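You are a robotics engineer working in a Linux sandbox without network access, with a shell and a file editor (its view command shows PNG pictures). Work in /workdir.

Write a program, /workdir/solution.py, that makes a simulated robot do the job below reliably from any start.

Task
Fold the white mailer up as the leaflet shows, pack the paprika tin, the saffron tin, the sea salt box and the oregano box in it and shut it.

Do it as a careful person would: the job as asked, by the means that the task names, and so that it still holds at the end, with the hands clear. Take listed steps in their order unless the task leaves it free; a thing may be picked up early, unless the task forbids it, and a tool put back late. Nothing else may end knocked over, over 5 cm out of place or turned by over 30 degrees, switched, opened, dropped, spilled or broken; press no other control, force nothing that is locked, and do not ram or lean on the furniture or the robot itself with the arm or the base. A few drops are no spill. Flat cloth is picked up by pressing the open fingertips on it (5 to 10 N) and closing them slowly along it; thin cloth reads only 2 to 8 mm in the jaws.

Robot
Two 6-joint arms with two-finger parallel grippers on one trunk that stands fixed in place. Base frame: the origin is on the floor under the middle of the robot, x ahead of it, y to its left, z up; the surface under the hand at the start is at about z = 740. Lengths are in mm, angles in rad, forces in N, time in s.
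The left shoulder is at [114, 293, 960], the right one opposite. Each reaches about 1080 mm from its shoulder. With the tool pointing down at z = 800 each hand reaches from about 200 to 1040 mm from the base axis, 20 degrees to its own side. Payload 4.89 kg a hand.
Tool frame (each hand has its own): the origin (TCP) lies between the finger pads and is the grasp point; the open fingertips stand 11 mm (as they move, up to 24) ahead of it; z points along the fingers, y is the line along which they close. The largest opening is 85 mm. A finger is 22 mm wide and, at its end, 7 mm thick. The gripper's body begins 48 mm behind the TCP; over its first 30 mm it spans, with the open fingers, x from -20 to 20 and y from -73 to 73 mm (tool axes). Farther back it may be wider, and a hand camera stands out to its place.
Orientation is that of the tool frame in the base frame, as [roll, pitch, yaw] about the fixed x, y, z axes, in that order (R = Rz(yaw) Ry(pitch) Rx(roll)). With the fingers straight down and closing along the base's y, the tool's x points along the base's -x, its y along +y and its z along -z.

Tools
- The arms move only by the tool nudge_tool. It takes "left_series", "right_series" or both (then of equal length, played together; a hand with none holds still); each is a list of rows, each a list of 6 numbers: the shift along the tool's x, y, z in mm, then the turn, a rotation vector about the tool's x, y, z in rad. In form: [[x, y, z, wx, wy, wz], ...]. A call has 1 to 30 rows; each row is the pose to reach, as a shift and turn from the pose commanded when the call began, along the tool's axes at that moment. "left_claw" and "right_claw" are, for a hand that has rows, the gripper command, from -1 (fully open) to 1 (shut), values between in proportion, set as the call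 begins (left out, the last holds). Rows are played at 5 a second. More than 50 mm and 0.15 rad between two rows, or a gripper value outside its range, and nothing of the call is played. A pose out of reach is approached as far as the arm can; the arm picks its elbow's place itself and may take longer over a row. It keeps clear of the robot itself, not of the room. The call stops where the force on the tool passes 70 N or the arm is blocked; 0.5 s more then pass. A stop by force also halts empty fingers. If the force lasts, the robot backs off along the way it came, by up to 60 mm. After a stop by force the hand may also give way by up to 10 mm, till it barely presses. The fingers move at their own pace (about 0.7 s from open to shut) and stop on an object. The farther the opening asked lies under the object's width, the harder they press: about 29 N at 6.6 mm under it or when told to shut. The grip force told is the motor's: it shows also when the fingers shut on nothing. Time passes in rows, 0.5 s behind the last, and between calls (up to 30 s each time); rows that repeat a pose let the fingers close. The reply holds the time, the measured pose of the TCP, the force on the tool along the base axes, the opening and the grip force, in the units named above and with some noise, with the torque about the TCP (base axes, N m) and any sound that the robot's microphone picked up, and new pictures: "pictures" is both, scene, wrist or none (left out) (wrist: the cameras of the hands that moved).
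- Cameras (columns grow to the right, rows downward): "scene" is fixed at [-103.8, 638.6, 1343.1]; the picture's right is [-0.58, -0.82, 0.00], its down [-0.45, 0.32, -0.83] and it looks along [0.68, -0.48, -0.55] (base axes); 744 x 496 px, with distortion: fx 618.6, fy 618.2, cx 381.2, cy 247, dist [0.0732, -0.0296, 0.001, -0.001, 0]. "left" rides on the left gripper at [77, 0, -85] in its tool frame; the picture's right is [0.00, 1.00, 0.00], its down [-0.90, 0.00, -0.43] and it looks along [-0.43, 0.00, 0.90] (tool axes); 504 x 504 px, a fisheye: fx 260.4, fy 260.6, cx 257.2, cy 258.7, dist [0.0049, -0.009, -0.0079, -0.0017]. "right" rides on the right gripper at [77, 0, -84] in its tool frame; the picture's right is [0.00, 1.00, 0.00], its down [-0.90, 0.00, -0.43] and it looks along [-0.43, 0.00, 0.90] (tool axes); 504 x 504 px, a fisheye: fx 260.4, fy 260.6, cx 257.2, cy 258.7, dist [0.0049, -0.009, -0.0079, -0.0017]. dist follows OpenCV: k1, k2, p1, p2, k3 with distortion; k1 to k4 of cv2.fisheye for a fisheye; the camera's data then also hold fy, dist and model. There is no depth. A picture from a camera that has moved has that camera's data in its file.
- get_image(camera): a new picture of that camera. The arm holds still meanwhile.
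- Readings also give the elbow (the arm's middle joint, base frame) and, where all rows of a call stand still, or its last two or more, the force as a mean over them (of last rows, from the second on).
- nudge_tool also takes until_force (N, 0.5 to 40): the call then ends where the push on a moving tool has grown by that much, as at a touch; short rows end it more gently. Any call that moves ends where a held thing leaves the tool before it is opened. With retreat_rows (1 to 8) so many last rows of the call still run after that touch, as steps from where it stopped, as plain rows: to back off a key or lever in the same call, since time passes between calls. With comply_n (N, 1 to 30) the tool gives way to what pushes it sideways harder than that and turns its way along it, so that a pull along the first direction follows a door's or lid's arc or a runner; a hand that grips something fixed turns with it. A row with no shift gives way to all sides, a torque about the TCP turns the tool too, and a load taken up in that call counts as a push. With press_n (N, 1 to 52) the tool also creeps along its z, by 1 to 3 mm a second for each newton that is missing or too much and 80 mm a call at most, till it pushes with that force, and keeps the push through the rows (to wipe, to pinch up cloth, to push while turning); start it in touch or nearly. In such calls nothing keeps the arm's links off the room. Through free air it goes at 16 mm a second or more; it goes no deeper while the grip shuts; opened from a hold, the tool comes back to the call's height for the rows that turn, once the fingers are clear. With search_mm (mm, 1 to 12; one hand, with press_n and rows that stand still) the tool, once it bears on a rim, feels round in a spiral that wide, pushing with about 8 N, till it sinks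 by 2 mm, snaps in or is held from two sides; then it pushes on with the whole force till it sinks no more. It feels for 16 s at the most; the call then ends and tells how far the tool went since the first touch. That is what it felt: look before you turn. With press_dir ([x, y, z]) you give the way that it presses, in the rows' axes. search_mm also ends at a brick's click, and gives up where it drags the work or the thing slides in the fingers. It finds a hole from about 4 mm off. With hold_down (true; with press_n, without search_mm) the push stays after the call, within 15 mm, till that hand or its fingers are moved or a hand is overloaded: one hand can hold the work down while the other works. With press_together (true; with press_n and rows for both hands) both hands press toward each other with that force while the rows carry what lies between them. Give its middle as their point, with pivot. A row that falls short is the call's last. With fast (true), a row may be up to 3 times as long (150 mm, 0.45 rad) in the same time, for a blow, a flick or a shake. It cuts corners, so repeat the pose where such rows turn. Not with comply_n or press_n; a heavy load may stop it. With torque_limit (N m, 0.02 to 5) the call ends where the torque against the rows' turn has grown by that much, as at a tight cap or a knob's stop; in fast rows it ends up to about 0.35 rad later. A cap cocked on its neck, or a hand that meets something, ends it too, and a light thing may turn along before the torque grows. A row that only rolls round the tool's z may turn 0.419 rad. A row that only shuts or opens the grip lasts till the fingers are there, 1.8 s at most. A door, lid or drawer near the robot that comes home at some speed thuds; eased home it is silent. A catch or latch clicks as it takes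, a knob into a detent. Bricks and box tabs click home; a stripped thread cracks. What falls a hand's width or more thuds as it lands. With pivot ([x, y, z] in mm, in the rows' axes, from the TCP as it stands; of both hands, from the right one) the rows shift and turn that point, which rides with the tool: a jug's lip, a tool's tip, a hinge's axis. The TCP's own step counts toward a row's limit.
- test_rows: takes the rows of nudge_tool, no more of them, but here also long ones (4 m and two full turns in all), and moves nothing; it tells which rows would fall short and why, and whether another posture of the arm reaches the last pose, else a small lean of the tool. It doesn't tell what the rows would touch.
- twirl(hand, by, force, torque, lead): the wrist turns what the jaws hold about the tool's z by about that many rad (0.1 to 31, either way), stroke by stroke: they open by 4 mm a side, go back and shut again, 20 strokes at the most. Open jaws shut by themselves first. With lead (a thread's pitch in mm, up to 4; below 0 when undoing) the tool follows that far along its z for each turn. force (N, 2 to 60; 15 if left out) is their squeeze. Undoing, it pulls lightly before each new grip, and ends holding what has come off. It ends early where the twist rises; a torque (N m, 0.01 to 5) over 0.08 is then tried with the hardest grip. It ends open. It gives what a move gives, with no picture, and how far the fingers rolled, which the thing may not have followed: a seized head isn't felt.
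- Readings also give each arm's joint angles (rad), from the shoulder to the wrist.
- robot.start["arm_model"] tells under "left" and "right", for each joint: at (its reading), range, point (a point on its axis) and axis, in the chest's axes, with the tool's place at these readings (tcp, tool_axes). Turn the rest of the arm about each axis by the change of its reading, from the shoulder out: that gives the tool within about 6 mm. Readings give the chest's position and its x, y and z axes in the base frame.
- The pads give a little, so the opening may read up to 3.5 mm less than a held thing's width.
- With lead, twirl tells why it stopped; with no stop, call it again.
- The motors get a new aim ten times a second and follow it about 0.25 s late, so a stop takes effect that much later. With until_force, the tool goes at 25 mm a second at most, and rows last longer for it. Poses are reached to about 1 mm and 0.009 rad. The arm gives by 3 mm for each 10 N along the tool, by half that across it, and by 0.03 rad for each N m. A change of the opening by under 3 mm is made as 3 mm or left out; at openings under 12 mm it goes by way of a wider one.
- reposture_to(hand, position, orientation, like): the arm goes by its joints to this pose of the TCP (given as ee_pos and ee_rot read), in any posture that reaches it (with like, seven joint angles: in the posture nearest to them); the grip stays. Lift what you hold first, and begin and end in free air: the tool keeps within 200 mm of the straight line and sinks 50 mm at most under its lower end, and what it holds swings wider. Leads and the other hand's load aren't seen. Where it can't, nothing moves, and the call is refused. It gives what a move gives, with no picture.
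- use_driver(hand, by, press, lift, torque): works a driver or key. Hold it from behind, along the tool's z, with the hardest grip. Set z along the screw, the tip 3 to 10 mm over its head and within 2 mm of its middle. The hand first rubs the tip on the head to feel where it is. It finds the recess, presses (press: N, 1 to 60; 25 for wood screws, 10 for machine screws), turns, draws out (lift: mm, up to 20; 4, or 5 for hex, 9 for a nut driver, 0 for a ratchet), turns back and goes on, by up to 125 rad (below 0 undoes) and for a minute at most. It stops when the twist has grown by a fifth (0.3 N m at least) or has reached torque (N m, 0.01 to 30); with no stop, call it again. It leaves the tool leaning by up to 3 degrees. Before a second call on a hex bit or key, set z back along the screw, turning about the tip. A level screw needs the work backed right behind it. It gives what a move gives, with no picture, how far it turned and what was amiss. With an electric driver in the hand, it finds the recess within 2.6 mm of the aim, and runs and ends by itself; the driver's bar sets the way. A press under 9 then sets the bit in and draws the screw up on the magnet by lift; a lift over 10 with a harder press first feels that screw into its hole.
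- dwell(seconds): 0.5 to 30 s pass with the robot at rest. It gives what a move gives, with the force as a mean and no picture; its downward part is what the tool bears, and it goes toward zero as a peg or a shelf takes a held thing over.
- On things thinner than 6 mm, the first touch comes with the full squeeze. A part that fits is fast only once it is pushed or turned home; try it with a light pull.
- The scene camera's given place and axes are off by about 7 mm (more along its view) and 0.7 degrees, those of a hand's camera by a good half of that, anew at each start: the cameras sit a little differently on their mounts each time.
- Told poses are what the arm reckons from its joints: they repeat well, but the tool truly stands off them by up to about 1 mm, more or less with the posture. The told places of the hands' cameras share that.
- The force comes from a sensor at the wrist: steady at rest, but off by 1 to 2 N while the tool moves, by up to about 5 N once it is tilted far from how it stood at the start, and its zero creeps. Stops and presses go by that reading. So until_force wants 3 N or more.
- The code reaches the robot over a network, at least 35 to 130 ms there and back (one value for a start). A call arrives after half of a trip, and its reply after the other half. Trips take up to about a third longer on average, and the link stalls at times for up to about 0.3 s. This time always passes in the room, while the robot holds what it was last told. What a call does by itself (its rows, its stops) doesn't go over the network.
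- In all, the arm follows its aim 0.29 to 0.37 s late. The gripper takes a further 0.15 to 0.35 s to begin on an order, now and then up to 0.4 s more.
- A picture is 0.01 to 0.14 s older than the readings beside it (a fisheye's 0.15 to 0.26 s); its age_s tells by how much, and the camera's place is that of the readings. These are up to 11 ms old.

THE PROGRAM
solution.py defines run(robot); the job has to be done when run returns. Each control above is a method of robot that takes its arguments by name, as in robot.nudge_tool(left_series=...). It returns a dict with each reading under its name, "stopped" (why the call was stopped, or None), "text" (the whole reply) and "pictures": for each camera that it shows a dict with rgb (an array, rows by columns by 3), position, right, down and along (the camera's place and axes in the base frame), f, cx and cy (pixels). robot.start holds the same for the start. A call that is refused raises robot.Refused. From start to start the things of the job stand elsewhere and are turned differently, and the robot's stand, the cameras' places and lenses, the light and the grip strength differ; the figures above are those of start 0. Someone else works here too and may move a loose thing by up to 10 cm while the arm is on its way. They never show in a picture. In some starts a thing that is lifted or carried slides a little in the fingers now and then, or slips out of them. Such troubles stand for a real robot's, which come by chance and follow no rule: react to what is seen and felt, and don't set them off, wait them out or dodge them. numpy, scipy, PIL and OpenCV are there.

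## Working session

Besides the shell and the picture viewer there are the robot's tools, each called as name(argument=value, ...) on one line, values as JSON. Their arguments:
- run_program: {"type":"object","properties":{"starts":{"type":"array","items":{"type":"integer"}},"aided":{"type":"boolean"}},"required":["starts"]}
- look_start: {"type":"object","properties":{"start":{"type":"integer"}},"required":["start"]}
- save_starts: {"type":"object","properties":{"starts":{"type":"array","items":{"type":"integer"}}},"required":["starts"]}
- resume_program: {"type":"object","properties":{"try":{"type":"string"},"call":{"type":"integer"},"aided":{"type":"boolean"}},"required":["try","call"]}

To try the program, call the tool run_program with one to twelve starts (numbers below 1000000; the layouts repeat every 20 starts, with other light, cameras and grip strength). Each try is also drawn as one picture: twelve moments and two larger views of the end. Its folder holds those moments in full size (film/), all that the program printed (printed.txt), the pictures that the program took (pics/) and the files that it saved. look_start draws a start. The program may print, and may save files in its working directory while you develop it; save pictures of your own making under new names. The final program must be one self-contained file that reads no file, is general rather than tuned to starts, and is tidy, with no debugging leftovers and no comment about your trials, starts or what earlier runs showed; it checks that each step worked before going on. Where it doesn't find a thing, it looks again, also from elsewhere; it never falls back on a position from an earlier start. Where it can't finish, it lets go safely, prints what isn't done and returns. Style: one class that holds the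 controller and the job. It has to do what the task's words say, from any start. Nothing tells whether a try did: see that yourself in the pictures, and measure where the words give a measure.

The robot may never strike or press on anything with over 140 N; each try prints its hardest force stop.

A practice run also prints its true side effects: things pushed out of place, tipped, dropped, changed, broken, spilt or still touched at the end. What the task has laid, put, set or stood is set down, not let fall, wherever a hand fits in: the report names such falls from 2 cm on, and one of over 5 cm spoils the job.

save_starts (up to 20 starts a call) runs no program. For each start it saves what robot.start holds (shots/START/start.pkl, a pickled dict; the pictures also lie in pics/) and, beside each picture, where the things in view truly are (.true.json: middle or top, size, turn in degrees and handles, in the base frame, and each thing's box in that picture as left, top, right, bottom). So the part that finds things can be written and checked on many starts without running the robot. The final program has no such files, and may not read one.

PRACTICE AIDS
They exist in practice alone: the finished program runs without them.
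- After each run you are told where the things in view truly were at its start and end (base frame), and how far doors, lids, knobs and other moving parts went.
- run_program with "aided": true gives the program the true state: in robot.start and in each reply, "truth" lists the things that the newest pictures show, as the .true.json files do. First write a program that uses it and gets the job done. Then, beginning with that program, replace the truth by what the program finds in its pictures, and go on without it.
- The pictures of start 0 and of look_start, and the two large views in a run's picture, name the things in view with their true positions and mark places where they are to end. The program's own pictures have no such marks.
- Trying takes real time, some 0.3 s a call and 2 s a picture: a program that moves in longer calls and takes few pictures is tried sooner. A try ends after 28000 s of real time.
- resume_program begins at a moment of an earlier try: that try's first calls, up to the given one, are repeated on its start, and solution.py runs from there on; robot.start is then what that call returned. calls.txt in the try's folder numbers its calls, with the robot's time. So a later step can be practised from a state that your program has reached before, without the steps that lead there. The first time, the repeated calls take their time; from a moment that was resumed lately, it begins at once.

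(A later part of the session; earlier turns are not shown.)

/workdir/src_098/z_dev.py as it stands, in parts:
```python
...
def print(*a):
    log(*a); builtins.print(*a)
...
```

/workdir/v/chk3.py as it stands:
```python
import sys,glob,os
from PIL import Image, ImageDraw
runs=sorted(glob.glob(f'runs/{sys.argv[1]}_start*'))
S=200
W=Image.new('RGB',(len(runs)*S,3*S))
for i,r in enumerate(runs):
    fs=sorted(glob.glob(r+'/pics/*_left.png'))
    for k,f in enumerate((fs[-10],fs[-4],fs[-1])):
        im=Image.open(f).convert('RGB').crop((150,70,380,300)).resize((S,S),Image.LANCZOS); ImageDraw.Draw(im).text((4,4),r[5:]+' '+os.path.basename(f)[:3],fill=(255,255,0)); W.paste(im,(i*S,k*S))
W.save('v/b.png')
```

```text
start 71: the program ran to its end; ended at 913 s after 418 calls; force stops 0; side effects: none; picture: runs/099_start71/film.png
truly, at the start (base frame, mm): white mailer middle [418.0, -33.0, 741.0], turned -87.0 degrees; paprika tin middle [329.0, 220.0, 749.0], turned -48.0 degrees; white mailer inside top [422.0, -33.0, 743.0], turned -87.0 degrees; saffron tin middle [467.0, -362.0, 748.0], turned -160.0 degrees; sea salt box middle [577.0, -259.0, 749.0], turned -51.0 degrees; oregano box middle [440.0, 227.0, 749.0], turned 53.0 degrees; white mailer left lid wing middle [568.0, 72.0, 741.0], turned to 0.0 degrees (shut 90.0, open 0.0); white mailer tuck flap middle [645.0, -20.0, 741.0], turned to -0.0 degrees (shut 90.0, open 0.0); white mailer left back ear middle [489.0, 78.0, 741.0], turned to 0.0 degrees (shut 90.0, open 0.0); white mailer lid middle [573.0, -24.0, 741.0], turned to -0.0 degrees (shut 90.0, open 0.0); white mailer right inner wall middle [428.0, -206.0, 741.0], turned to -0.0 degrees (shut 90.0, open 0.0); white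 mailer right wall top middle [426.0, -177.0, 741.0], turned to -0.0 degrees (shut 90.0, open 0.0); white mailer right back ear middle [501.0, -136.0, 741.0], turned to 0.0 degrees (shut 90.0, open 0.0); white mailer back wall middle [496.0, -29.0, 741.0], turned to -0.0 degrees (shut 90.0, open 0.0); white mailer right outer wall middle [425.0, -148.0, 741.0], turned to -0.0 degrees (shut 90.0, open 0.0); white mailer right lid wing middle [579.0, -120.0, 741.0], turned to 0.0 degrees (shut 90.0, open 0.0)
truly, at the end (base frame, mm): white mailer left wall top middle [483.0, 86.0, 794.0], turned to 94.5 degrees (shut 90.0, open 0.0); white mailer right wall top middle [490.0, -84.0, 794.0], turned to 94.9 degrees (shut 90.0, open 0.0); white mailer lid middle [487.0, 1.0, 792.0], turned to 91.3 degrees (shut 90.0, open 0.0); white mailer left lid wing middle [484.0, 76.0, 773.0], turned to 94.4 degrees (shut 90.0, open 0.0); white mailer right lid wing middle [490.0, -75.0, 773.0], turned to 93.5 degrees (shut 90.0, open 0.0); white mailer left inner wall middle [484.0, 82.0, 768.0], turned to 84.7 degrees (shut 90.0, open 0.0); white mailer left outer wall middle [483.0, 89.0, 768.0], turned to 89.5 degrees (shut 90.0, open 0.0); white mailer right inner wall middle [490.0, -81.0, 768.0], turned to 84.3 degrees (shut 90.0, open 0.0); white mailer right outer wall middle [490.0, -88.0, 768.0], turned to 89.5 degrees (shut 90.0, open 0.0); white mailer front wall middle [435.0, -1.0, 768.0], turned to 89.2 degrees (shut 90.0, open 0.0); white mailer tuck flap middle [438.0, -1.0, 767.0], turned to 88.2 degrees (shut 90.0, open 0.0); white mailer back wall middle [538.0, 3.0, 768.0], turned to 91.3 degrees (shut 90.0, open 0.0); mailer leaflet middle [852.0, -143.0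, 873.0], turned -92.0 degrees
truly, parts that move: white mailer left lid wing turns from 90 (shut) to 0 (open) degrees: 0 at the start, -0.1 to 172 on the way, 94.4 at the end; white mailer tuck flap turns from 90 (shut) to 0 (open) degrees: -0 at the start, -0 to 118.6 on the way, 88.2 at the end; white mailer left back ear turns from 90 (shut) to 0 (open) degrees: 0 at the start, -0.1 to 145.7 on the way, 89.4 at the end; white mailer lid turns from 90 (shut) to 0 (open) degrees: -0 at the start, -54.8 to 91.3 on the way, 91.3 at the end; white mailer right inner wall turns from 90 (shut) to 0 (open) degrees: -0 at the start, -0 to 99.1 on the way, 84.3 at the end; white mailer right wall top turns from 90 (shut) to 0 (open) degrees: -0 at the start, -0 to 98.6 on the way, 94.9 at the end; white mailer right back ear turns from 90 (shut) to 0 (open) degrees: 0 at the start, -12.3 to 144.5 on the way, 89.4 at the end; white mailer back wall turns from 90 (shut) to 0 (open) degrees: -0 at the start, -0 to 133.4 on the way, 91.3 at the end
The mailer is folded, packed and shut.

start 72: the program ran to its end; ended at 931 s after 415 calls; force stops 0; side effects: none; picture: runs/099_start72/film.png
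truly, at the start (base frame, mm): white mailer middle [411.0, -1.0, 741.0], turned -65.0 degrees; paprika tin middle [500.0, 258.0, 749.0], turned -156.0 degrees; white mailer inside top [414.0, 1.0, 743.0], turned -65.0 degrees; saffron tin middle [495.0, -295.0, 748.0], turned 66.0 degrees; sea salt box middle [402.0, -248.0, 749.0], turned 7.0 degrees; oregano box middle [629.0, 321.0, 749.0], turned 22.0 degrees; mailer leaflet middle [854.0, -117.0, 873.0], turned -89.0 degrees; white mailer right inner wall middle [484.0, -159.0, 741.0], turned to -0.0 degrees (shut 90.0, open 0.0); white mailer right back ear middle [525.0, -66.0, 741.0], turned to 0.0 degrees (shut 90.0, open 0.0); white mailer right wall top middle [472.0, -132.0, 741.0], turned to -0.0 degrees (shut 90.0, open 0.0); white mailer right lid wing middle [592.0, -23.0, 741.0], turned to 0.0 degrees (shut 90.0, open 0.0); white mailer right outer wall middle [459.0, -105.0, 741.0], turned to -0.0 degrees (shut 90.0, open 0.0); white mailer right front ear middle [386.0, -130.0, 741.0], turned to -0.0 degrees (shut 90.0, open 0.0); white mailer tuck flap middle [617.0, 95.0, 741.0], turned to -0.0 degrees (shut 90.0, open 0.0); white mailer left lid wing middle [511.0, 152.0, 741.0], turned to 0.0 degrees (shut 90.0, open 0.0); white mailer lid middle [551.0, 64.0, 741.0], turned to -0.0 degrees (shut 90.0, open 0.0)
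truly, at the end (base frame, mm): white mailer left wall top middle [486.0, 86.0, 794.0], turned to 94.6 degrees (shut 90.0, open 0.0); white mailer right wall top middle [491.0, -85.0, 794.0], turned to 94.9 degrees (shut 90.0, open 0.0); white mailer lid middle [489.0, 1.0, 792.0], turned to 91.5 degrees (shut 90.0, open 0.0); white mailer left lid wing middle [487.0, 77.0, 773.0], turned to 92.5 degrees (shut 90.0, open 0.0); white mailer right lid wing middle [492.0, -76.0, 773.0], turned to 92.6 degrees (shut 90.0, open 0.0); white mailer left inner wall middle [486.0, 82.0, 768.0], turned to 84.6 degrees (shut 90.0, open 0.0); white mailer left outer wall middle [486.0, 89.0, 768.0], turned to 89.5 degrees (shut 90.0, open 0.0); white mailer right inner wall middle [491.0, -81.0, 768.0], turned to 84.3 degrees (shut 90.0, open 0.0); white mailer right outer wall middle [491.0, -88.0, 768.0], turned to 89.5 degrees (shut 90.0, open 0.0); white mailer front wall middle [437.0, -1.0, 768.0], turned to 89.3 degrees (shut 90.0, open 0.0); white mailer tuck flap middle [440.0, -1.0, 767.0], turned to 88.0 degrees (shut 90.0, open 0.0); white mailer back wall middle [540.0, 2.0, 768.0], turned to 91.1 degrees (shut 90.0, open 0.0); mailer leaflet middle [854.0, -117.0, 873.0], turned -89.0 degrees
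truly, parts that move: white mailer right inner wall turns from 90 (shut) to 0 (open) degrees: -0 at the start, -0 to 108.2 on the way, 84.3 at the end; white mailer right back ear turns from 90 (shut) to 0 (open) degrees: 0 at the start, -12.1 to 145.6 on the way, 89.4 at the end; white mailer right wall top turns from 90 (shut) to 0 (open) degrees: -0 at the start, -0 to 98.5 on the way, 94.9 at the end; white mailer right lid wing turns from 90 (shut) to 0 (open) degrees: 0 at the start, -0.1 to 169.1 on the way, 92.6 at the end; white mailer right outer wall turns from 90 (shut) to 0 (open) degrees: -0 at the start, -0.1 to 90.5 on the way, 89.5 at the end; white mailer right front ear turns from 90 (shut) to 0 (open) degrees: -0 at the start, -0 to 145.1 on the way, 89.4 at the end; white mailer tuck flap turns from 90 (shut) to 0 (open) degrees: -0 at the start, -0 to 114.4 on the way, 88 at the end; white mailer left lid wing turns from 90 (shut) to 0 (open) degrees: 0 at the start, -0.1 to 168.8 on the way, 92.5 at the end
The mailer is folded, packed and shut.

start 73: the program ran to its end; ended at 884 s after 403 calls; force stops 0; side effects: none; picture: runs/099_start73/film.png
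truly, at the start (base frame, mm): white mailer middle [554.0, 12.0, 741.0], turned -80.0 degrees; paprika tin middle [562.0, 278.0, 749.0], turned 56.0 degrees; white mailer inside top [558.0, 12.0, 743.0], turned -80.0 degrees; saffron tin middle [785.0, -158.0, 748.0], turned -69.0 degrees; sea salt box middle [536.0, -345.0, 749.0], turned -167.0 degrees; oregano box middle [537.0, 426.0, 749.0], turned -129.0 degrees; white mailer left back ear middle [611.0, 131.0, 741.0], turned to 0.0 degrees (shut 90.0, open 0.0); white mailer left inner wall middle [524.0, 183.0, 741.0], turned to -0.0 degrees (shut 90.0, open 0.0); white mailer left lid wing middle [690.0, 133.0, 741.0], turned to 0.0 degrees (shut 90.0, open 0.0); white mailer left wall top middle [529.0, 154.0, 741.0], turned to -0.0 degrees (shut 90.0, open 0.0); white mailer right inner wall middle [585.0, -160.0, 741.0], turned to -0.0 degrees (shut 90.0, open 0.0); white mailer left outer wall middle [534.0, 125.0, 741.0], turned to -0.0 degrees (shut 90.0, open 0.0); white mailer right wall top middle [580.0, -131.0, 741.0], turned to -0.0 degrees (shut 90.0, open 0.0); white mailer right back ear middle [649.0, -81.0, 741.0], turned to 0.0 degrees (shut 90.0, open 0.0); white mailer right outer wall middle [574.0, -102.0, 741.0], turned to -0.0 degrees (shut 90.0, open 0.0); white mailer right lid wing middle [724.0, -56.0, 741.0], turned to 0.0 degrees (shut 90.0, open 0.0)
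truly, at the end (base frame, mm): white mailer left wall top middle [524.0, 82.0, 794.0], turned to 94.4 degrees (shut 90.0, open 0.0); white mailer right wall top middle [534.0, -88.0, 794.0], turned to 94.8 degrees (shut 90.0, open 0.0); white mailer lid middle [529.0, -3.0, 792.0], turned to 91.3 degrees (shut 90.0, open 0.0); white mailer left lid wing middle [525.0, 72.0, 773.0], turned to 94.4 degrees (shut 90.0, open 0.0); white mailer right lid wing middle [534.0, -79.0, 773.0], turned to 93.5 degrees (shut 90.0, open 0.0); white mailer left inner wall middle [524.0, 78.0, 768.0], turned to 84.8 degrees (shut 90.0, open 0.0); white mailer left outer wall middle [524.0, 85.0, 768.0], turned to 89.5 degrees (shut 90.0, open 0.0); white mailer right inner wall middle [534.0, -85.0, 768.0], turned to 84.4 degrees (shut 90.0, open 0.0); white mailer right outer wall middle [534.0, -92.0, 768.0], turned to 89.5 degrees (shut 90.0, open 0.0); white mailer front wall middle [477.0, -6.0, 768.0], turned to 89.2 degrees (shut 90.0, open 0.0); white mailer tuck flap middle [480.0, -6.0, 767.0], turned to 88.2 degrees (shut 90.0, open 0.0); white mailer back wall middle [580.0, 0.0, 768.0], turned to 91.3 degrees (shut 90.0, open 0.0)
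truly, parts that move: white mailer left back ear turns from 90 (shut) to 0 (open) degrees: 0 at the start, 0 to 144.2 on the way, 89.4 at the end; white mailer left inner wall turns from 90 (shut) to 0 (open) degrees: -0 at the start, -0 to 109.7 on the way, 84.8 at the end; white mailer left lid wing turns from 90 (shut) to 0 (open) degrees: 0 at the start, 0 to 171.8 on the way, 94.4 at the end; white mailer left wall top turns from 90 (shut) to 0 (open) degrees: -0 at the start, -0 to 98.8 on the way, 94.4 at the end; white mailer right inner wall turns from 90 (shut) to 0 (open) degrees: -0 at the start, -0 to 103.6 on the way, 84.4 at the end; white mailer left outer wall turns from 90 (shut) to 0 (open) degrees: -0 at the start, -0.1 to 90.5 on the way, 89.5 at the end; white mailer right wall top turns from 90 (shut) to 0 (open) degrees: -0 at the start, -0 to 98.6 on the way, 94.8 at the end; white mailer right back ear turns from 90 (shut) to 0 (open) degrees: 0 at the start, -11.7 to 143.6 on the way, 89.4 at the end
The mailer is folded, packed and shut.

start 74: the program ran to its end; ended at 908 s after 415 calls; force stops 0; side effects: none; picture: runs/099_start74/film.png
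truly, at the start (base frame, mm): white mailer middle [474.0, 42.0, 741.0], turned -56.0 degrees; paprika tin middle [372.0, 309.0, 749.0], turned -86.0 degrees; white mailer inside top [478.0, 44.0, 743.0], turned -56.0 degrees; saffron tin middle [506.0, -258.0, 748.0], turned -120.0 degrees; sea salt box middle [386.0, -207.0, 749.0], turned -52.0 degrees; oregano box middle [513.0, 307.0, 749.0], turned 9.0 degrees; white mailer left lid wing middle [549.0, 209.0, 741.0], turned to 0.0 degrees (shut 90.0, open 0.0); white mailer tuck flap middle [662.0, 170.0, 741.0], turned to -0.0 degrees (shut 90.0, open 0.0); white mailer right inner wall middle [572.0, -102.0, 741.0], turned to -0.0 degrees (shut 90.0, open 0.0); white mailer right wall top middle [556.0, -78.0, 741.0], turned to -0.0 degrees (shut 90.0, open 0.0); white mailer lid middle [602.0, 129.0, 741.0], turned to -0.0 degrees (shut 90.0, open 0.0); white mailer right outer wall middle [539.0, -53.0, 741.0], turned to -0.0 degrees (shut 90.0, open 0.0); white mailer right front ear middle [471.0, -90.0, 741.0], turned to -0.0 degrees (shut 90.0, open 0.0); white mailer left back ear middle [477.0, 174.0, 741.0], turned to 0.0 degrees (shut 90.0, open 0.0); mailer leaflet middle [842.0, -77.0, 873.0], turned -93.0 degrees; white mailer right back ear middle [598.0, -4.0, 741.0], turned to 0.0 degrees (shut 90.0, open 0.0)
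truly, at the end (base frame, mm): white mailer left wall top middle [478.0, 86.0, 794.0], turned to 94.6 degrees (shut 90.0, open 0.0); white mailer right wall top middle [485.0, -85.0, 794.0], turned to 94.9 degrees (shut 90.0, open 0.0); white mailer lid middle [481.0, 1.0, 792.0], turned to 91.2 degrees (shut 90.0, open 0.0); white mailer left lid wing middle [479.0, 75.0, 773.0], turned to 98.1 degrees (shut 90.0, open 0.0); white mailer right lid wing middle [485.0, -74.0, 773.0], turned to 98.2 degrees (shut 90.0, open 0.0); white mailer left inner wall middle [478.0, 82.0, 768.0], turned to 84.7 degrees (shut 90.0, open 0.0); white mailer left outer wall middle [478.0, 89.0, 768.0], turned to 89.5 degrees (shut 90.0, open 0.0); white mailer right inner wall middle [484.0, -81.0, 768.0], turned to 84.3 degrees (shut 90.0, open 0.0); white mailer right outer wall middle [485.0, -88.0, 768.0], turned to 89.5 degrees (shut 90.0, open 0.0); white mailer front wall middle [429.0, -1.0, 768.0], turned to 89.1 degrees (shut 90.0, open 0.0); white mailer tuck flap middle [432.0, -1.0, 767.0], turned to 88.3 degrees (shut 90.0, open 0.0); white mailer back wall middle [532.0, 3.0, 768.0], turned to 91.4 degrees (shut 90.0, open 0.0); mailer leaflet middle [842.0, -77.0, 873.0], turned -93.0 degrees
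truly, parts that move: white mailer left lid wing turns from 90 (shut) to 0 (open) degrees: 0 at the start, 0 to 172 on the way, 98.1 at the end; white mailer tuck flap turns from 90 (shut) to 0 (open) degrees: -0 at the start, -0.1 to 119.2 on the way, 88.3 at the end; white mailer right inner wall turns from 90 (shut) to 0 (open) degrees: -0 at the start, -0 to 109.5 on the way, 84.3 at the end; white mailer right wall top turns from 90 (shut) to 0 (open) degrees: -0 at the start, -0 to 98.1 on the way, 94.9 at the end; white mailer lid turns from 90 (shut) to 0 (open) degrees: -0 at the start, -53.7 to 91.2 on the way, 91.2 at the end; white mailer right outer wall turns from 90 (shut) to 0 (open) degrees: -0 at the start, -0.1 to 90.5 on the way, 89.5 at the end; white mailer right front ear turns from 90 (shut) to 0 (open) degrees: -0 at the start, -0 to 147.6 on the way, 89.4 at the end; white mailer left back ear turns from 90 (shut) to 0 (open) degrees: 0 at the start, 0 to 144.9 on the way, 89.4 at the end
The mailer is folded, packed and shut.

start 75: the program ran to its end; ended at 958 s after 419 calls; force stops 0; side effects: none; picture: runs/099_start75/film.png
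truly, at the start (base frame, mm): white mailer middle [459.0, -85.0, 741.0], turned -86.0 degrees; paprika tin middle [491.0, 190.0, 749.0], turned 59.0 degrees; white mailer inside top [463.0, -85.0, 743.0], turned -86.0 degrees; saffron tin middle [552.0, -344.0, 748.0], turned 71.0 degrees; sea salt box middle [590.0, -267.0, 749.0], turned 177.0 degrees; oregano box middle [670.0, 146.0, 749.0], turned -2.0 degrees; white mailer right inner wall middle [471.0, -258.0, 741.0], turned to -0.0 degrees (shut 90.0, open 0.0); white mailer right wall top middle [469.0, -229.0, 741.0], turned to -0.0 degrees (shut 90.0, open 0.0); white mailer right back ear middle [543.0, -187.0, 741.0], turned to 0.0 degrees (shut 90.0, open 0.0); white mailer right lid wing middle [620.0, -170.0, 741.0], turned to 0.0 degrees (shut 90.0, open 0.0); white mailer right outer wall middle [467.0, -200.0, 741.0], turned to -0.0 degrees (shut 90.0, open 0.0); white mailer right front ear middle [390.0, -197.0, 741.0], turned to -0.0 degrees (shut 90.0, open 0.0); white mailer left lid wing middle [607.0, 21.0, 741.0], turned to 0.0 degrees (shut 90.0, open 0.0); white mailer left back ear middle [528.0, 27.0, 741.0], turned to 0.0 degrees (shut 90.0, open 0.0); white mailer left inner wall middle [447.0, 89.0, 741.0], turned to -0.0 degrees (shut 90.0, open 0.0); white mailer left wall top middle [449.0, 60.0, 741.0], turned to -0.0 degrees (shut 90.0, open 0.0)
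truly, at the end (base frame, mm): white mailer left wall top middle [507.0, 83.0, 794.0], turned to 94.5 degrees (shut 90.0, open 0.0); white mailer right wall top middle [510.0, -87.0, 794.0], turned to 94.9 degrees (shut 90.0, open 0.0); white mailer lid middle [509.0, -2.0, 792.0], turned to 91.3 degrees (shut 90.0, open 0.0); white mailer left lid wing middle [508.0, 73.0, 773.0], turned to 94.1 degrees (shut 90.0, open 0.0); white mailer right lid wing middle [510.0, -78.0, 773.0], turned to 94.0 degrees (shut 90.0, open 0.0); white mailer left inner wall middle [507.0, 79.0, 768.0], turned to 84.8 degrees (shut 90.0, open 0.0); white mailer left outer wall middle [507.0, 86.0, 768.0], turned to 89.5 degrees (shut 90.0, open 0.0); white mailer right inner wall middle [510.0, -84.0, 768.0], turned to 84.3 degrees (shut 90.0, open 0.0); white mailer right outer wall middle [510.0, -91.0, 768.0], turned to 89.5 degrees (shut 90.0, open 0.0); white mailer front wall middle [457.0, -3.0, 768.0], turned to 89.1 degrees (shut 90.0, open 0.0); white mailer tuck flap middle [460.0, -3.0, 767.0], turned to 88.2 degrees (shut 90.0, open 0.0); white mailer back wall middle [559.0, -1.0, 768.0], turned to 91.3 degrees (shut 90.0, open 0.0); mailer leaflet middle [873.0, -69.0, 873.0], turned -99.0 degrees
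truly, parts that move: white mailer right inner wall turns from 90 (shut) to 0 (open) degrees: -0 at the start, -0 to 105.6 on the way, 84.3 at the end; white mailer right wall top turns from 90 (shut) to 0 (open) degrees: -0 at the start, -0 to 98.8 on the way, 94.9 at the end; white mailer right back ear turns from 90 (shut) to 0 (open) degrees: 0 at the start, -11.6 to 143.9 on the way, 89.4 at the end; white mailer right lid wing turns from 90 (shut) to 0 (open) degrees: 0 at the start, 0 to 172 on the way, 94 at the end; white mailer right outer wall turns from 90 (shut) to 0 (open) degrees: -0 at the start, -0.1 to 90.5 on the way, 89.5 at the end; white mailer right front ear turns from 90 (shut) to 0 (open) degrees: -0 at the start, -0 to 147.6 on the way, 89.4 at the end; white mailer left lid wing turns from 90 (shut) to 0 (open) degrees: 0 at the start, 0 to 170.6 on the way, 94.1 at the end; white mailer left back ear turns from 90 (shut) to 0 (open) degrees: 0 at the start, 0 to 144.4 on the way, 89.4 at the end
The mailer is folded, packed and shut.

start 76: the program ran to its end; ended at 1008 s after 446 calls; force stops 0; side effects: none; picture: runs/099_start76/film.png
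truly, at the start (base frame, mm): white mailer middle [439.0, 82.0, 741.0], turned -110.0 degrees; paprika tin middle [380.0, 422.0, 749.0], turned -139.0 degrees; white mailer inside top [443.0, 81.0, 743.0], turned -110.0 degrees; saffron tin middle [345.0, -214.0, 748.0], turned 127.0 degrees; sea salt box middle [625.0, -151.0, 749.0], turned -88.0 degrees; oregano box middle [509.0, 385.0, 749.0], turned -172.0 degrees; white mailer right lid wing middle [551.0, -62.0, 741.0], turned to 0.0 degrees (shut 90.0, open 0.0); white mailer right back ear middle [473.0, -45.0, 741.0], turned to 0.0 degrees (shut 90.0, open 0.0); white mailer left inner wall middle [500.0, 245.0, 741.0], turned to -0.0 degrees (shut 90.0, open 0.0); white mailer right inner wall middle [378.0, -81.0, 741.0], turned to -0.0 degrees (shut 90.0, open 0.0); white mailer lid middle [584.0, 28.0, 741.0], turned to -0.0 degrees (shut 90.0, open 0.0); white mailer right wall top middle [388.0, -53.0, 741.0], turned to -0.0 degrees (shut 90.0, open 0.0); white mailer tuck flap middle [652.0, 3.0, 741.0], turned to -0.0 degrees (shut 90.0, open 0.0); white mailer right outer wall middle [399.0, -26.0, 741.0], turned to -0.0 degrees (shut 90.0, open 0.0); white mailer left wall top middle [490.0, 218.0, 741.0], turned to -0.0 degrees (shut 90.0, open 0.0); white mailer back wall middle [512.0, 55.0, 741.0], turned to -0.0 degrees (shut 90.0, open 0.0)
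truly, at the end (base frame, mm): white mailer right wall top middle [460.0, -85.0, 794.0], turned to 94.8 degrees (shut 90.0, open 0.0); white mailer left wall top middle [466.0, 85.0, 794.0], turned to 93.7 degrees (shut 90.0, open 0.0); white mailer lid middle [464.0, 0.0, 792.0], turned to 91.5 degrees (shut 90.0, open 0.0); white mailer right lid wing middle [462.0, -74.0, 773.0], turned to 97.9 degrees (shut 90.0, open 0.0); white mailer left lid wing middle [467.0, 75.0, 773.0], turned to 96.1 degrees (shut 90.0, open 0.0); white mailer right inner wall middle [461.0, -81.0, 768.0], turned to 84.4 degrees (shut 90.0, open 0.0); white mailer right outer wall middle [460.0, -88.0, 768.0], turned to 89.5 degrees (shut 90.0, open 0.0); white mailer left inner wall middle [466.0, 82.0, 768.0], turned to 85.5 degrees (shut 90.0, open 0.0); white mailer left outer wall middle [466.0, 89.0, 768.0], turned to 89.5 degrees (shut 90.0, open 0.0); white mailer front wall middle [412.0, 2.0, 768.0], turned to 89.3 degrees (shut 90.0, open 0.0); white mailer tuck flap middle [415.0, 2.0, 767.0], turned to 88.0 degrees (shut 90.0, open 0.0); white mailer back wall middle [514.0, -1.0, 768.0], turned to 91.2 degrees (shut 90.0, open 0.0); mailer leaflet middle [810.0, 198.0, 873.0], turned -80.0 degrees
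truly, parts that move: white mailer right lid wing turns from 90 (shut) to 0 (open) degrees: 0 at the start, 0 to 170.6 on the way, 97.9 at the end; white mailer right back ear turns from 90 (shut) to 0 (open) degrees: 0 at the start, -12.6 to 144.7 on the way, 89.4 at the end; white mailer left inner wall turns from 90 (shut) to 0 (open) degrees: -0 at the start, -0 to 109.1 on the way, 85.5 at the end; white mailer right inner wall turns from 90 (shut) to 0 (open) degrees: -0 at the start, -0 to 109.9 on the way, 84.4 at the end; white mailer lid turns from 90 (shut) to 0 (open) degrees: -0 at the start, -53.9 to 91.5 on the way, 91.5 at the end; white mailer right wall top turns from 90 (shut) to 0 (open) degrees: -0 at the start, -0 to 98.7 on the way, 94.8 at the end; white mailer tuck flap turns from 90 (shut) to 0 (open) degrees: -0 at the start, -0 to 119.1 on the way, 88 at the end; white mailer right outer wall turns from 90 (shut) to 0 (open) degrees: -0 at the start, -0.1 to 90.5 on the way, 89.5 at the end
Trouble with the left side wall: the tab did not click home.
The mailer is folded, packed and shut.

start 77: the program ran to its end; ended at 915 s after 408 calls; force stops 0; side effects: none; picture: runs/099_start77/film.png
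truly, at the start (base frame, mm): white mailer middle [417.0, -10.0, 741.0], turned -97.0 degrees; paprika tin middle [515.0, 223.0, 749.0], turned -89.0 degrees; white mailer inside top [421.0, -10.0, 743.0], turned -97.0 degrees; saffron tin middle [512.0, -234.0, 748.0], turned -95.0 degrees; sea salt box middle [352.0, -267.0, 749.0], turned -55.0 degrees; oregano box middle [386.0, 269.0, 749.0], turned -78.0 degrees; white mailer right lid wing middle [560.0, -124.0, 741.0], turned to 0.0 degrees (shut 90.0, open 0.0); white mailer right back ear middle [480.0, -126.0, 741.0], turned to 0.0 degrees (shut 90.0, open 0.0); white mailer tuck flap middle [643.0, -38.0, 741.0], turned to -0.0 degrees (shut 90.0, open 0.0); white mailer lid middle [571.0, -29.0, 741.0], turned to -0.0 degrees (shut 90.0, open 0.0); white mailer right inner wall middle [396.0, -183.0, 741.0], turned to -0.0 degrees (shut 90.0, open 0.0); white mailer right wall top middle [400.0, -154.0, 741.0], turned to -0.0 degrees (shut 90.0, open 0.0); white mailer right outer wall middle [403.0, -124.0, 741.0], turned to -0.0 degrees (shut 90.0, open 0.0); mailer leaflet middle [838.0, 108.0, 873.0], turned -84.0 degrees; white mailer back wall middle [495.0, -19.0, 741.0], turned to -0.0 degrees (shut 90.0, open 0.0); white mailer left inner wall middle [438.0, 163.0, 741.0], turned to -0.0 degrees (shut 90.0, open 0.0)
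truly, at the end (base frame, mm): white mailer left wall top middle [472.0, 85.0, 794.0], turned to 94.5 degrees (shut 90.0, open 0.0); white mailer right wall top middle [473.0, -85.0, 794.0], turned to 94.9 degrees (shut 90.0, open 0.0); white mailer lid middle [473.0, 0.0, 792.0], turned to 91.2 degrees (shut 90.0, open 0.0); white mailer left lid wing middle [473.0, 76.0, 773.0], turned to 93.3 degrees (shut 90.0, open 0.0); white mailer right lid wing middle [474.0, -76.0, 773.0], turned to 93.4 degrees (shut 90.0, open 0.0); white mailer left inner wall middle [472.0, 81.0, 768.0], turned to 84.7 degrees (shut 90.0, open 0.0); white mailer left outer wall middle [472.0, 88.0, 768.0], turned to 89.5 degrees (shut 90.0, open 0.0); white mailer right inner wall middle [473.0, -81.0, 768.0], turned to 84.3 degrees (shut 90.0, open 0.0); white mailer right outer wall middle [473.0, -89.0, 768.0], turned to 89.5 degrees (shut 90.0, open 0.0); white mailer front wall middle [421.0, 0.0, 768.0], turned to 89.1 degrees (shut 90.0, open 0.0); white mailer tuck flap middle [424.0, 0.0, 767.0], turned to 88.3 degrees (shut 90.0, open 0.0); white mailer back wall middle [524.0, 0.0, 768.0], turned to 91.4 degrees (shut 90.0, open 0.0); mailer leaflet middle [838.0, 108.0, 873.0], turned -84.0 degrees
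truly, parts that move: white mailer right lid wing turns from 90 (shut) to 0 (open) degrees: 0 at the start, -0.4 to 169.8 on the way, 93.4 at the end; white mailer right back ear turns from 90 (shut) to 0 (open) degrees: 0 at the start, -11.9 to 145 on the way, 89.4 at the end; white mailer tuck flap turns from 90 (shut) to 0 (open) degrees: -0 at the start, -0.1 to 118.2 on the way, 88.3 at the end; white mailer lid turns from 90 (shut) to 0 (open) degrees: -0 at the start, -54.8 to 91.3 on the way, 91.2 at the end; white mailer right inner wall turns from 90 (shut) to 0 (open) degrees: -0 at the start, -0 to 98.8 on the way, 84.3 at the end; white mailer right wall top turns from 90 (shut) to 0 (open) degrees: -0 at the start, -0 to 98.4 on the way, 94.9 at the end; white mailer right outer wall turns from 90 (shut) to 0 (open) degrees: -0 at the start, -0.1 to 90.5 on the way, 89.5 at the end; white mailer back wall turns from 90 (shut) to 0 (open) degrees: -0 at the start, -0 to 132.9 on the way, 91.4 at the end
Trouble with making room: the arm was stopped: a pose was out of reach.
The mailer is folded, packed and shut.
```

```bash
cd /workdir && python3 v/chk3.py 099 && cp v/b.png v/a.png; ls runs/099_start76/pics/*.png | xargs -n1 basename | tr '\n' ' '; echo; awk '{printf "%s:%s ", $1, substr($4,1,1)}' runs/099_start76/calls.txt | cut -c1200-2200
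```

```text
000_left.png 000_right.png 000_scene.png 002_left.png 003_right.png 005_left.png 007_right.png 009_left.png 010_right.png 013_left.png 014_right.png 016_left.png 017_right.png 020_left.png 021_right.png 027_left.png 043_right.png 056_left.png 057_right.png 073_left.png 074_right.png 083_left.png 084_right.png 103_left.png 104_right.png 116_left.png 117_right.png 125_left.png 126_right.png 141_left.png 142_right.png 150_left.png 151_right.png 161_left.png 162_right.png 171_left.png 172_right.png 182_left.png 183_right.png 192_left.png 193_right.png 202_left.png 203_right.png 209_left.png 210_right.png 215_left.png 216_right.png 229_left.png 230_right.png 257_left.png 258_right.png 264_left.png 265_right.png 275_left.png 276_right.png 283_left.png 284_right.png 313_left.png 314_right.png 318_left.png 319_right.png 326_left.png 327_right.png 351_left.png 352_right.png 356_left.png 359_left.png 362_left.png 368_right.png 376_left.png 381_right.png 387_left.png 395_right.png 399_right.png 406_left.png 414_right.png 418_left.png 425_right.png 433_left.png 435_left.png 436_right.png 454_left.png 455_right.png 461_left.png 462_right.png 473_left.png 474_right.png 480_left.png 481_right.png 487_left.png 488_right.png 500_left.png 501_right.png 
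 219:n 220:n 221:n 222:g 223:g 224:n 225:n 226:n 227:n 228:n 229:n 230:n 231:n 232:g 233:g 234:n 235:n 236:n 237:n 238:n 239:g 240:g 241:n 242:n 243:n 244:n 245:n 246:n 247:n 248:n 249:n 250:n 251:n 252:n 253:n 254:n 255:n 256:n 257:n 258:n 259:n 260:n 261:n 262:n 263:n 264:n 265:n 266:n 267:g 268:g 269:n 270:n 271:n 272:g 273:g 274:n 275:n 276:n 277:n 278:n 279:g 280:g 281:n 282:n 283:n 284:n 285:n 286:n 287:n 288:n 289:n 290:n 291:n 292:n 293:n 294:n 295:n 296:n 297:n 298:n 299:n 300:n 301:n 302:n 303:g 304:g 305:n 306:n 307:n 308:g 309:n 310:g 311:n 312:n 313:g 314:n 315:n 316:n 317:n 318:n 319:g 320:n 321:n 322:n 323:n 324:n 325:n 326:n 327:g 328:n 329:n 330:n 331:g 332:n 333:n 334:n 335:n 336:n 337:g 338:n 339:n 340:n 341:n 342:n 343:n 344:n 345:g 346:n 347:n 348:n 349:g 350:n 351:n 352:n 353:n 354:n 355:g 356:n 357:n 358:n 359:n 360:n 361:n 362:n 363:g 364:n 365:n 366:n 367:g 368:n 369:n 370:n 371:n 372:n 373:g 374:n 375:n 376:n 377:n 378:n 379:n 380:n 381:g 382:n 383:g 384:g 385:
```

View /workdir/v/a.png

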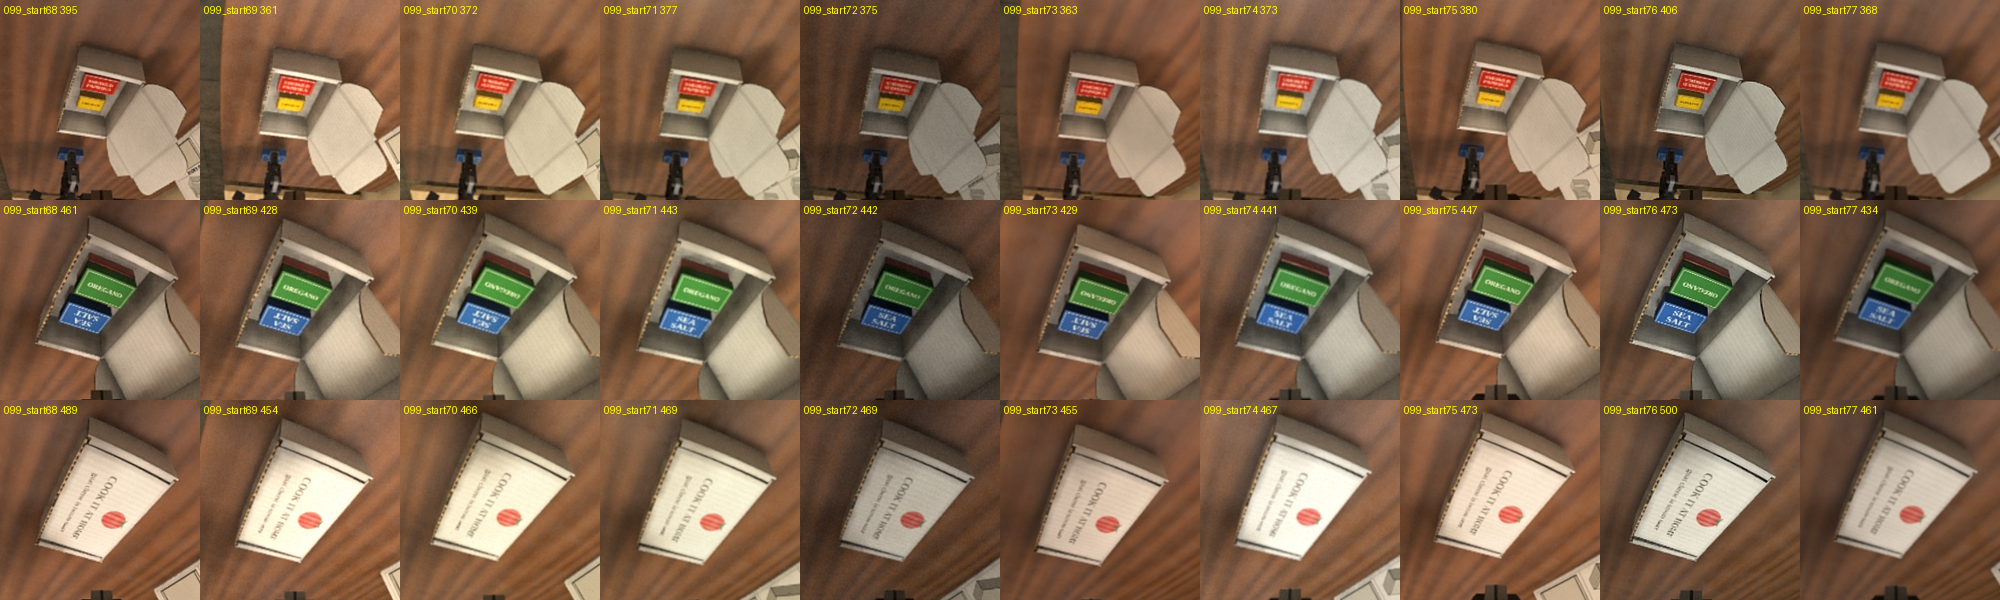

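```bash
cd /workdir && cmp solution.py solution_098.py && cat > solution.py <<'E'
def run(robot):
    seen = {}
    robot.dwell(seconds=20)
    for c in ('left', 'right', 'scene'):
        t = robot.get_image(camera=c).get('truth')
        for x in (t['things'] if isinstance(t, dict) else t or []):
            seen[x['name']] = x
    for n, x in sorted(seen.items()):
        if 'wall' in n or 'ear' in n:
            print(n, x.get('now'), x.get('centre'))
E
```

```text
(no output)
```

resume_program(try="099_start76", call=304, aided=true)

```text
start 76: the program ran to its end; ended at 727 s after 4 calls; force stops 0; side effects: none; picture: runs/100_start76/film.png
truly, at the start (base frame, mm): white mailer middle [439.0, 82.0, 741.0], turned -110.0 degrees; paprika tin middle [380.0, 422.0, 749.0], turned -139.0 degrees; white mailer inside top [443.0, 81.0, 743.0], turned -110.0 degrees; saffron tin middle [345.0, -214.0, 748.0], turned 127.0 degrees; sea salt box middle [625.0, -151.0, 749.0], turned -88.0 degrees; oregano box middle [509.0, 385.0, 749.0], turned -172.0 degrees; white mailer right lid wing middle [551.0, -62.0, 741.0], turned to 0.0 degrees (shut 90.0, open 0.0); white mailer right back ear middle [473.0, -45.0, 741.0], turned to 0.0 degrees (shut 90.0, open 0.0); white mailer left inner wall middle [500.0, 245.0, 741.0], turned to -0.0 degrees (shut 90.0, open 0.0); white mailer right inner wall middle [378.0, -81.0, 741.0], turned to -0.0 degrees (shut 90.0, open 0.0); white mailer lid middle [584.0, 28.0, 741.0], turned to -0.0 degrees (shut 90.0, open 0.0); white mailer right wall top middle [388.0, -53.0, 741.0], turned to -0.0 degrees (shut 90.0, open 0.0); white mailer tuck flap middle [652.0, 3.0, 741.0], turned to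 -0.0 degrees (shut 90.0, open 0.0); white mailer right outer wall middle [399.0, -26.0, 741.0], turned to -0.0 degrees (shut 90.0, open 0.0); white mailer left wall top middle [490.0, 218.0, 741.0], turned to -0.0 degrees (shut 90.0, open 0.0); white mailer back wall middle [512.0, 55.0, 741.0], turned to -0.0 degrees (shut 90.0, open 0.0)
truly, at the end (base frame, mm): white mailer middle [466.0, -2.0, 741.0], turned -91.0 degrees; paprika tin middle [380.0, 422.0, 749.0], turned -139.0 degrees; white mailer inside top [470.0, -2.0, 743.0], turned -91.0 degrees; saffron tin middle [345.0, -214.0, 748.0], turned 127.0 degrees; sea salt box middle [734.0, -155.0, 749.0], turned 2.0 degrees; oregano box middle [517.0, 432.0, 749.0], turned 180.0 degrees; white mailer left lid wing middle [545.0, 93.0, 838.0], turned to -0.0 degrees (shut 90.0, open 0.0); white mailer left wall top middle [467.0, 84.0, 794.0], turned to 94.0 degrees (shut 90.0, open 0.0); white mailer tuck flap middle [579.0, -3.0, 901.0], turned to -0.0 degrees (shut 90.0, open 0.0); white mailer lid middle [543.0, -3.0, 838.0], turned to -29.0 degrees (shut 90.0, open 0.0); white mailer left inner wall middle [467.0, 80.0, 768.0], turned to 85.2 degrees (shut 90.0, open 0.0); white mailer left outer wall middle [467.0, 87.0, 768.0], turned to 89.5 degrees (shut 90.0, open 0.0); white mailer front wall middle [414.0, -1.0, 768.0], turned to 89.3 degrees (shut 90.0, open 0.0); white mailer back wall middle [518.0, -2.0, 768.0], turned to 89.3 degrees (shut 90.0, open 0.0); white mailer right wall top middle [464.0, -87.0, 794.0], turned to 94.5 degrees (shut 90.0, open 0.0); white mailer right lid wing middle [542.0, -99.0, 838.0], turned to 0.0 degrees (shut 90.0, open 0.0)
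truly, parts that move: white mailer right lid wing turns from 90 (shut) to 0 (open) degrees: 0 at the start, 0 to 0 on the way, 0 at the end; white mailer right back ear turns from 90 (shut) to 0 (open) degrees: 0 at the start, -12.6 to 144.7 on the way, 89.4 at the end; white mailer left inner wall turns from 90 (shut) to 0 (open) degrees: -0 at the start, -0 to 109.1 on the way, 85.2 at the end; white mailer right inner wall turns from 90 (shut) to 0 (open) degrees: -0 at the start, -0 to 109.9 on the way, 84.7 at the end; white mailer lid turns from 90 (shut) to 0 (open) degrees: -0 at the start, -53.9 to -0 on the way, -29 at the end; white mailer right wall top turns from 90 (shut) to 0 (open) degrees: -0 at the start, -0 to 98.7 on the way, 94.5 at the end; white mailer tuck flap turns from 90 (shut) to 0 (open) degrees: -0 at the start, -0 to -0 on the way, -0 at the end; white mailer right outer wall turns from 90 (shut) to 0 (open) degrees: -0 at the start, -0.1 to 90.5 on the way, 89.5 at the end
white mailer back wall 89.3 [518.0, -2.0, 768.0]
white mailer front wall 89.3 [414.0, -1.0, 768.0]
white mailer left back ear 89.4 [497.0, 83.0, 767.0]
white mailer left front ear 89.4 [438.0, 84.0, 767.0]
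white mailer left inner wall 85.2 [467.0, 80.0, 768.0]
white mailer left outer wall 89.5 [467.0, 87.0, 768.0]
white mailer left wall top 94.0 [467.0, 84.0, 794.0]
white mailer right wall top 94.5 [464.0, -87.0, 794.0]
```

```bash
cd /workdir && cp solution_098.py solution.py && cmp solution.py runs/099_start76/solution.py && echo restored && python3 lint.py && grep -n -i "start \?[0-9]\|trial\|debug\|open(\|pickle\|truth" solution.py; grep -c slipped runs/09[89]_start*/printed.txt | grep -v ':0'; grep -H Trouble runs/09[89]_start*/printed.txt | cut -c1-150
```

```text
restored
undefined set()
1517 lines
runs/098_start60/printed.txt:Trouble with the left side wall: the tab did not click home.
runs/098_start62/printed.txt:Trouble with the front wall: the arm was stopped: stopped in row 6 (left hand): the force on the tool passed its limit at
runs/099_start76/printed.txt:Trouble with the left side wall: the tab did not click home.
runs/099_start77/printed.txt:Trouble with making room: the arm was stopped: a pose was out of reach.
```

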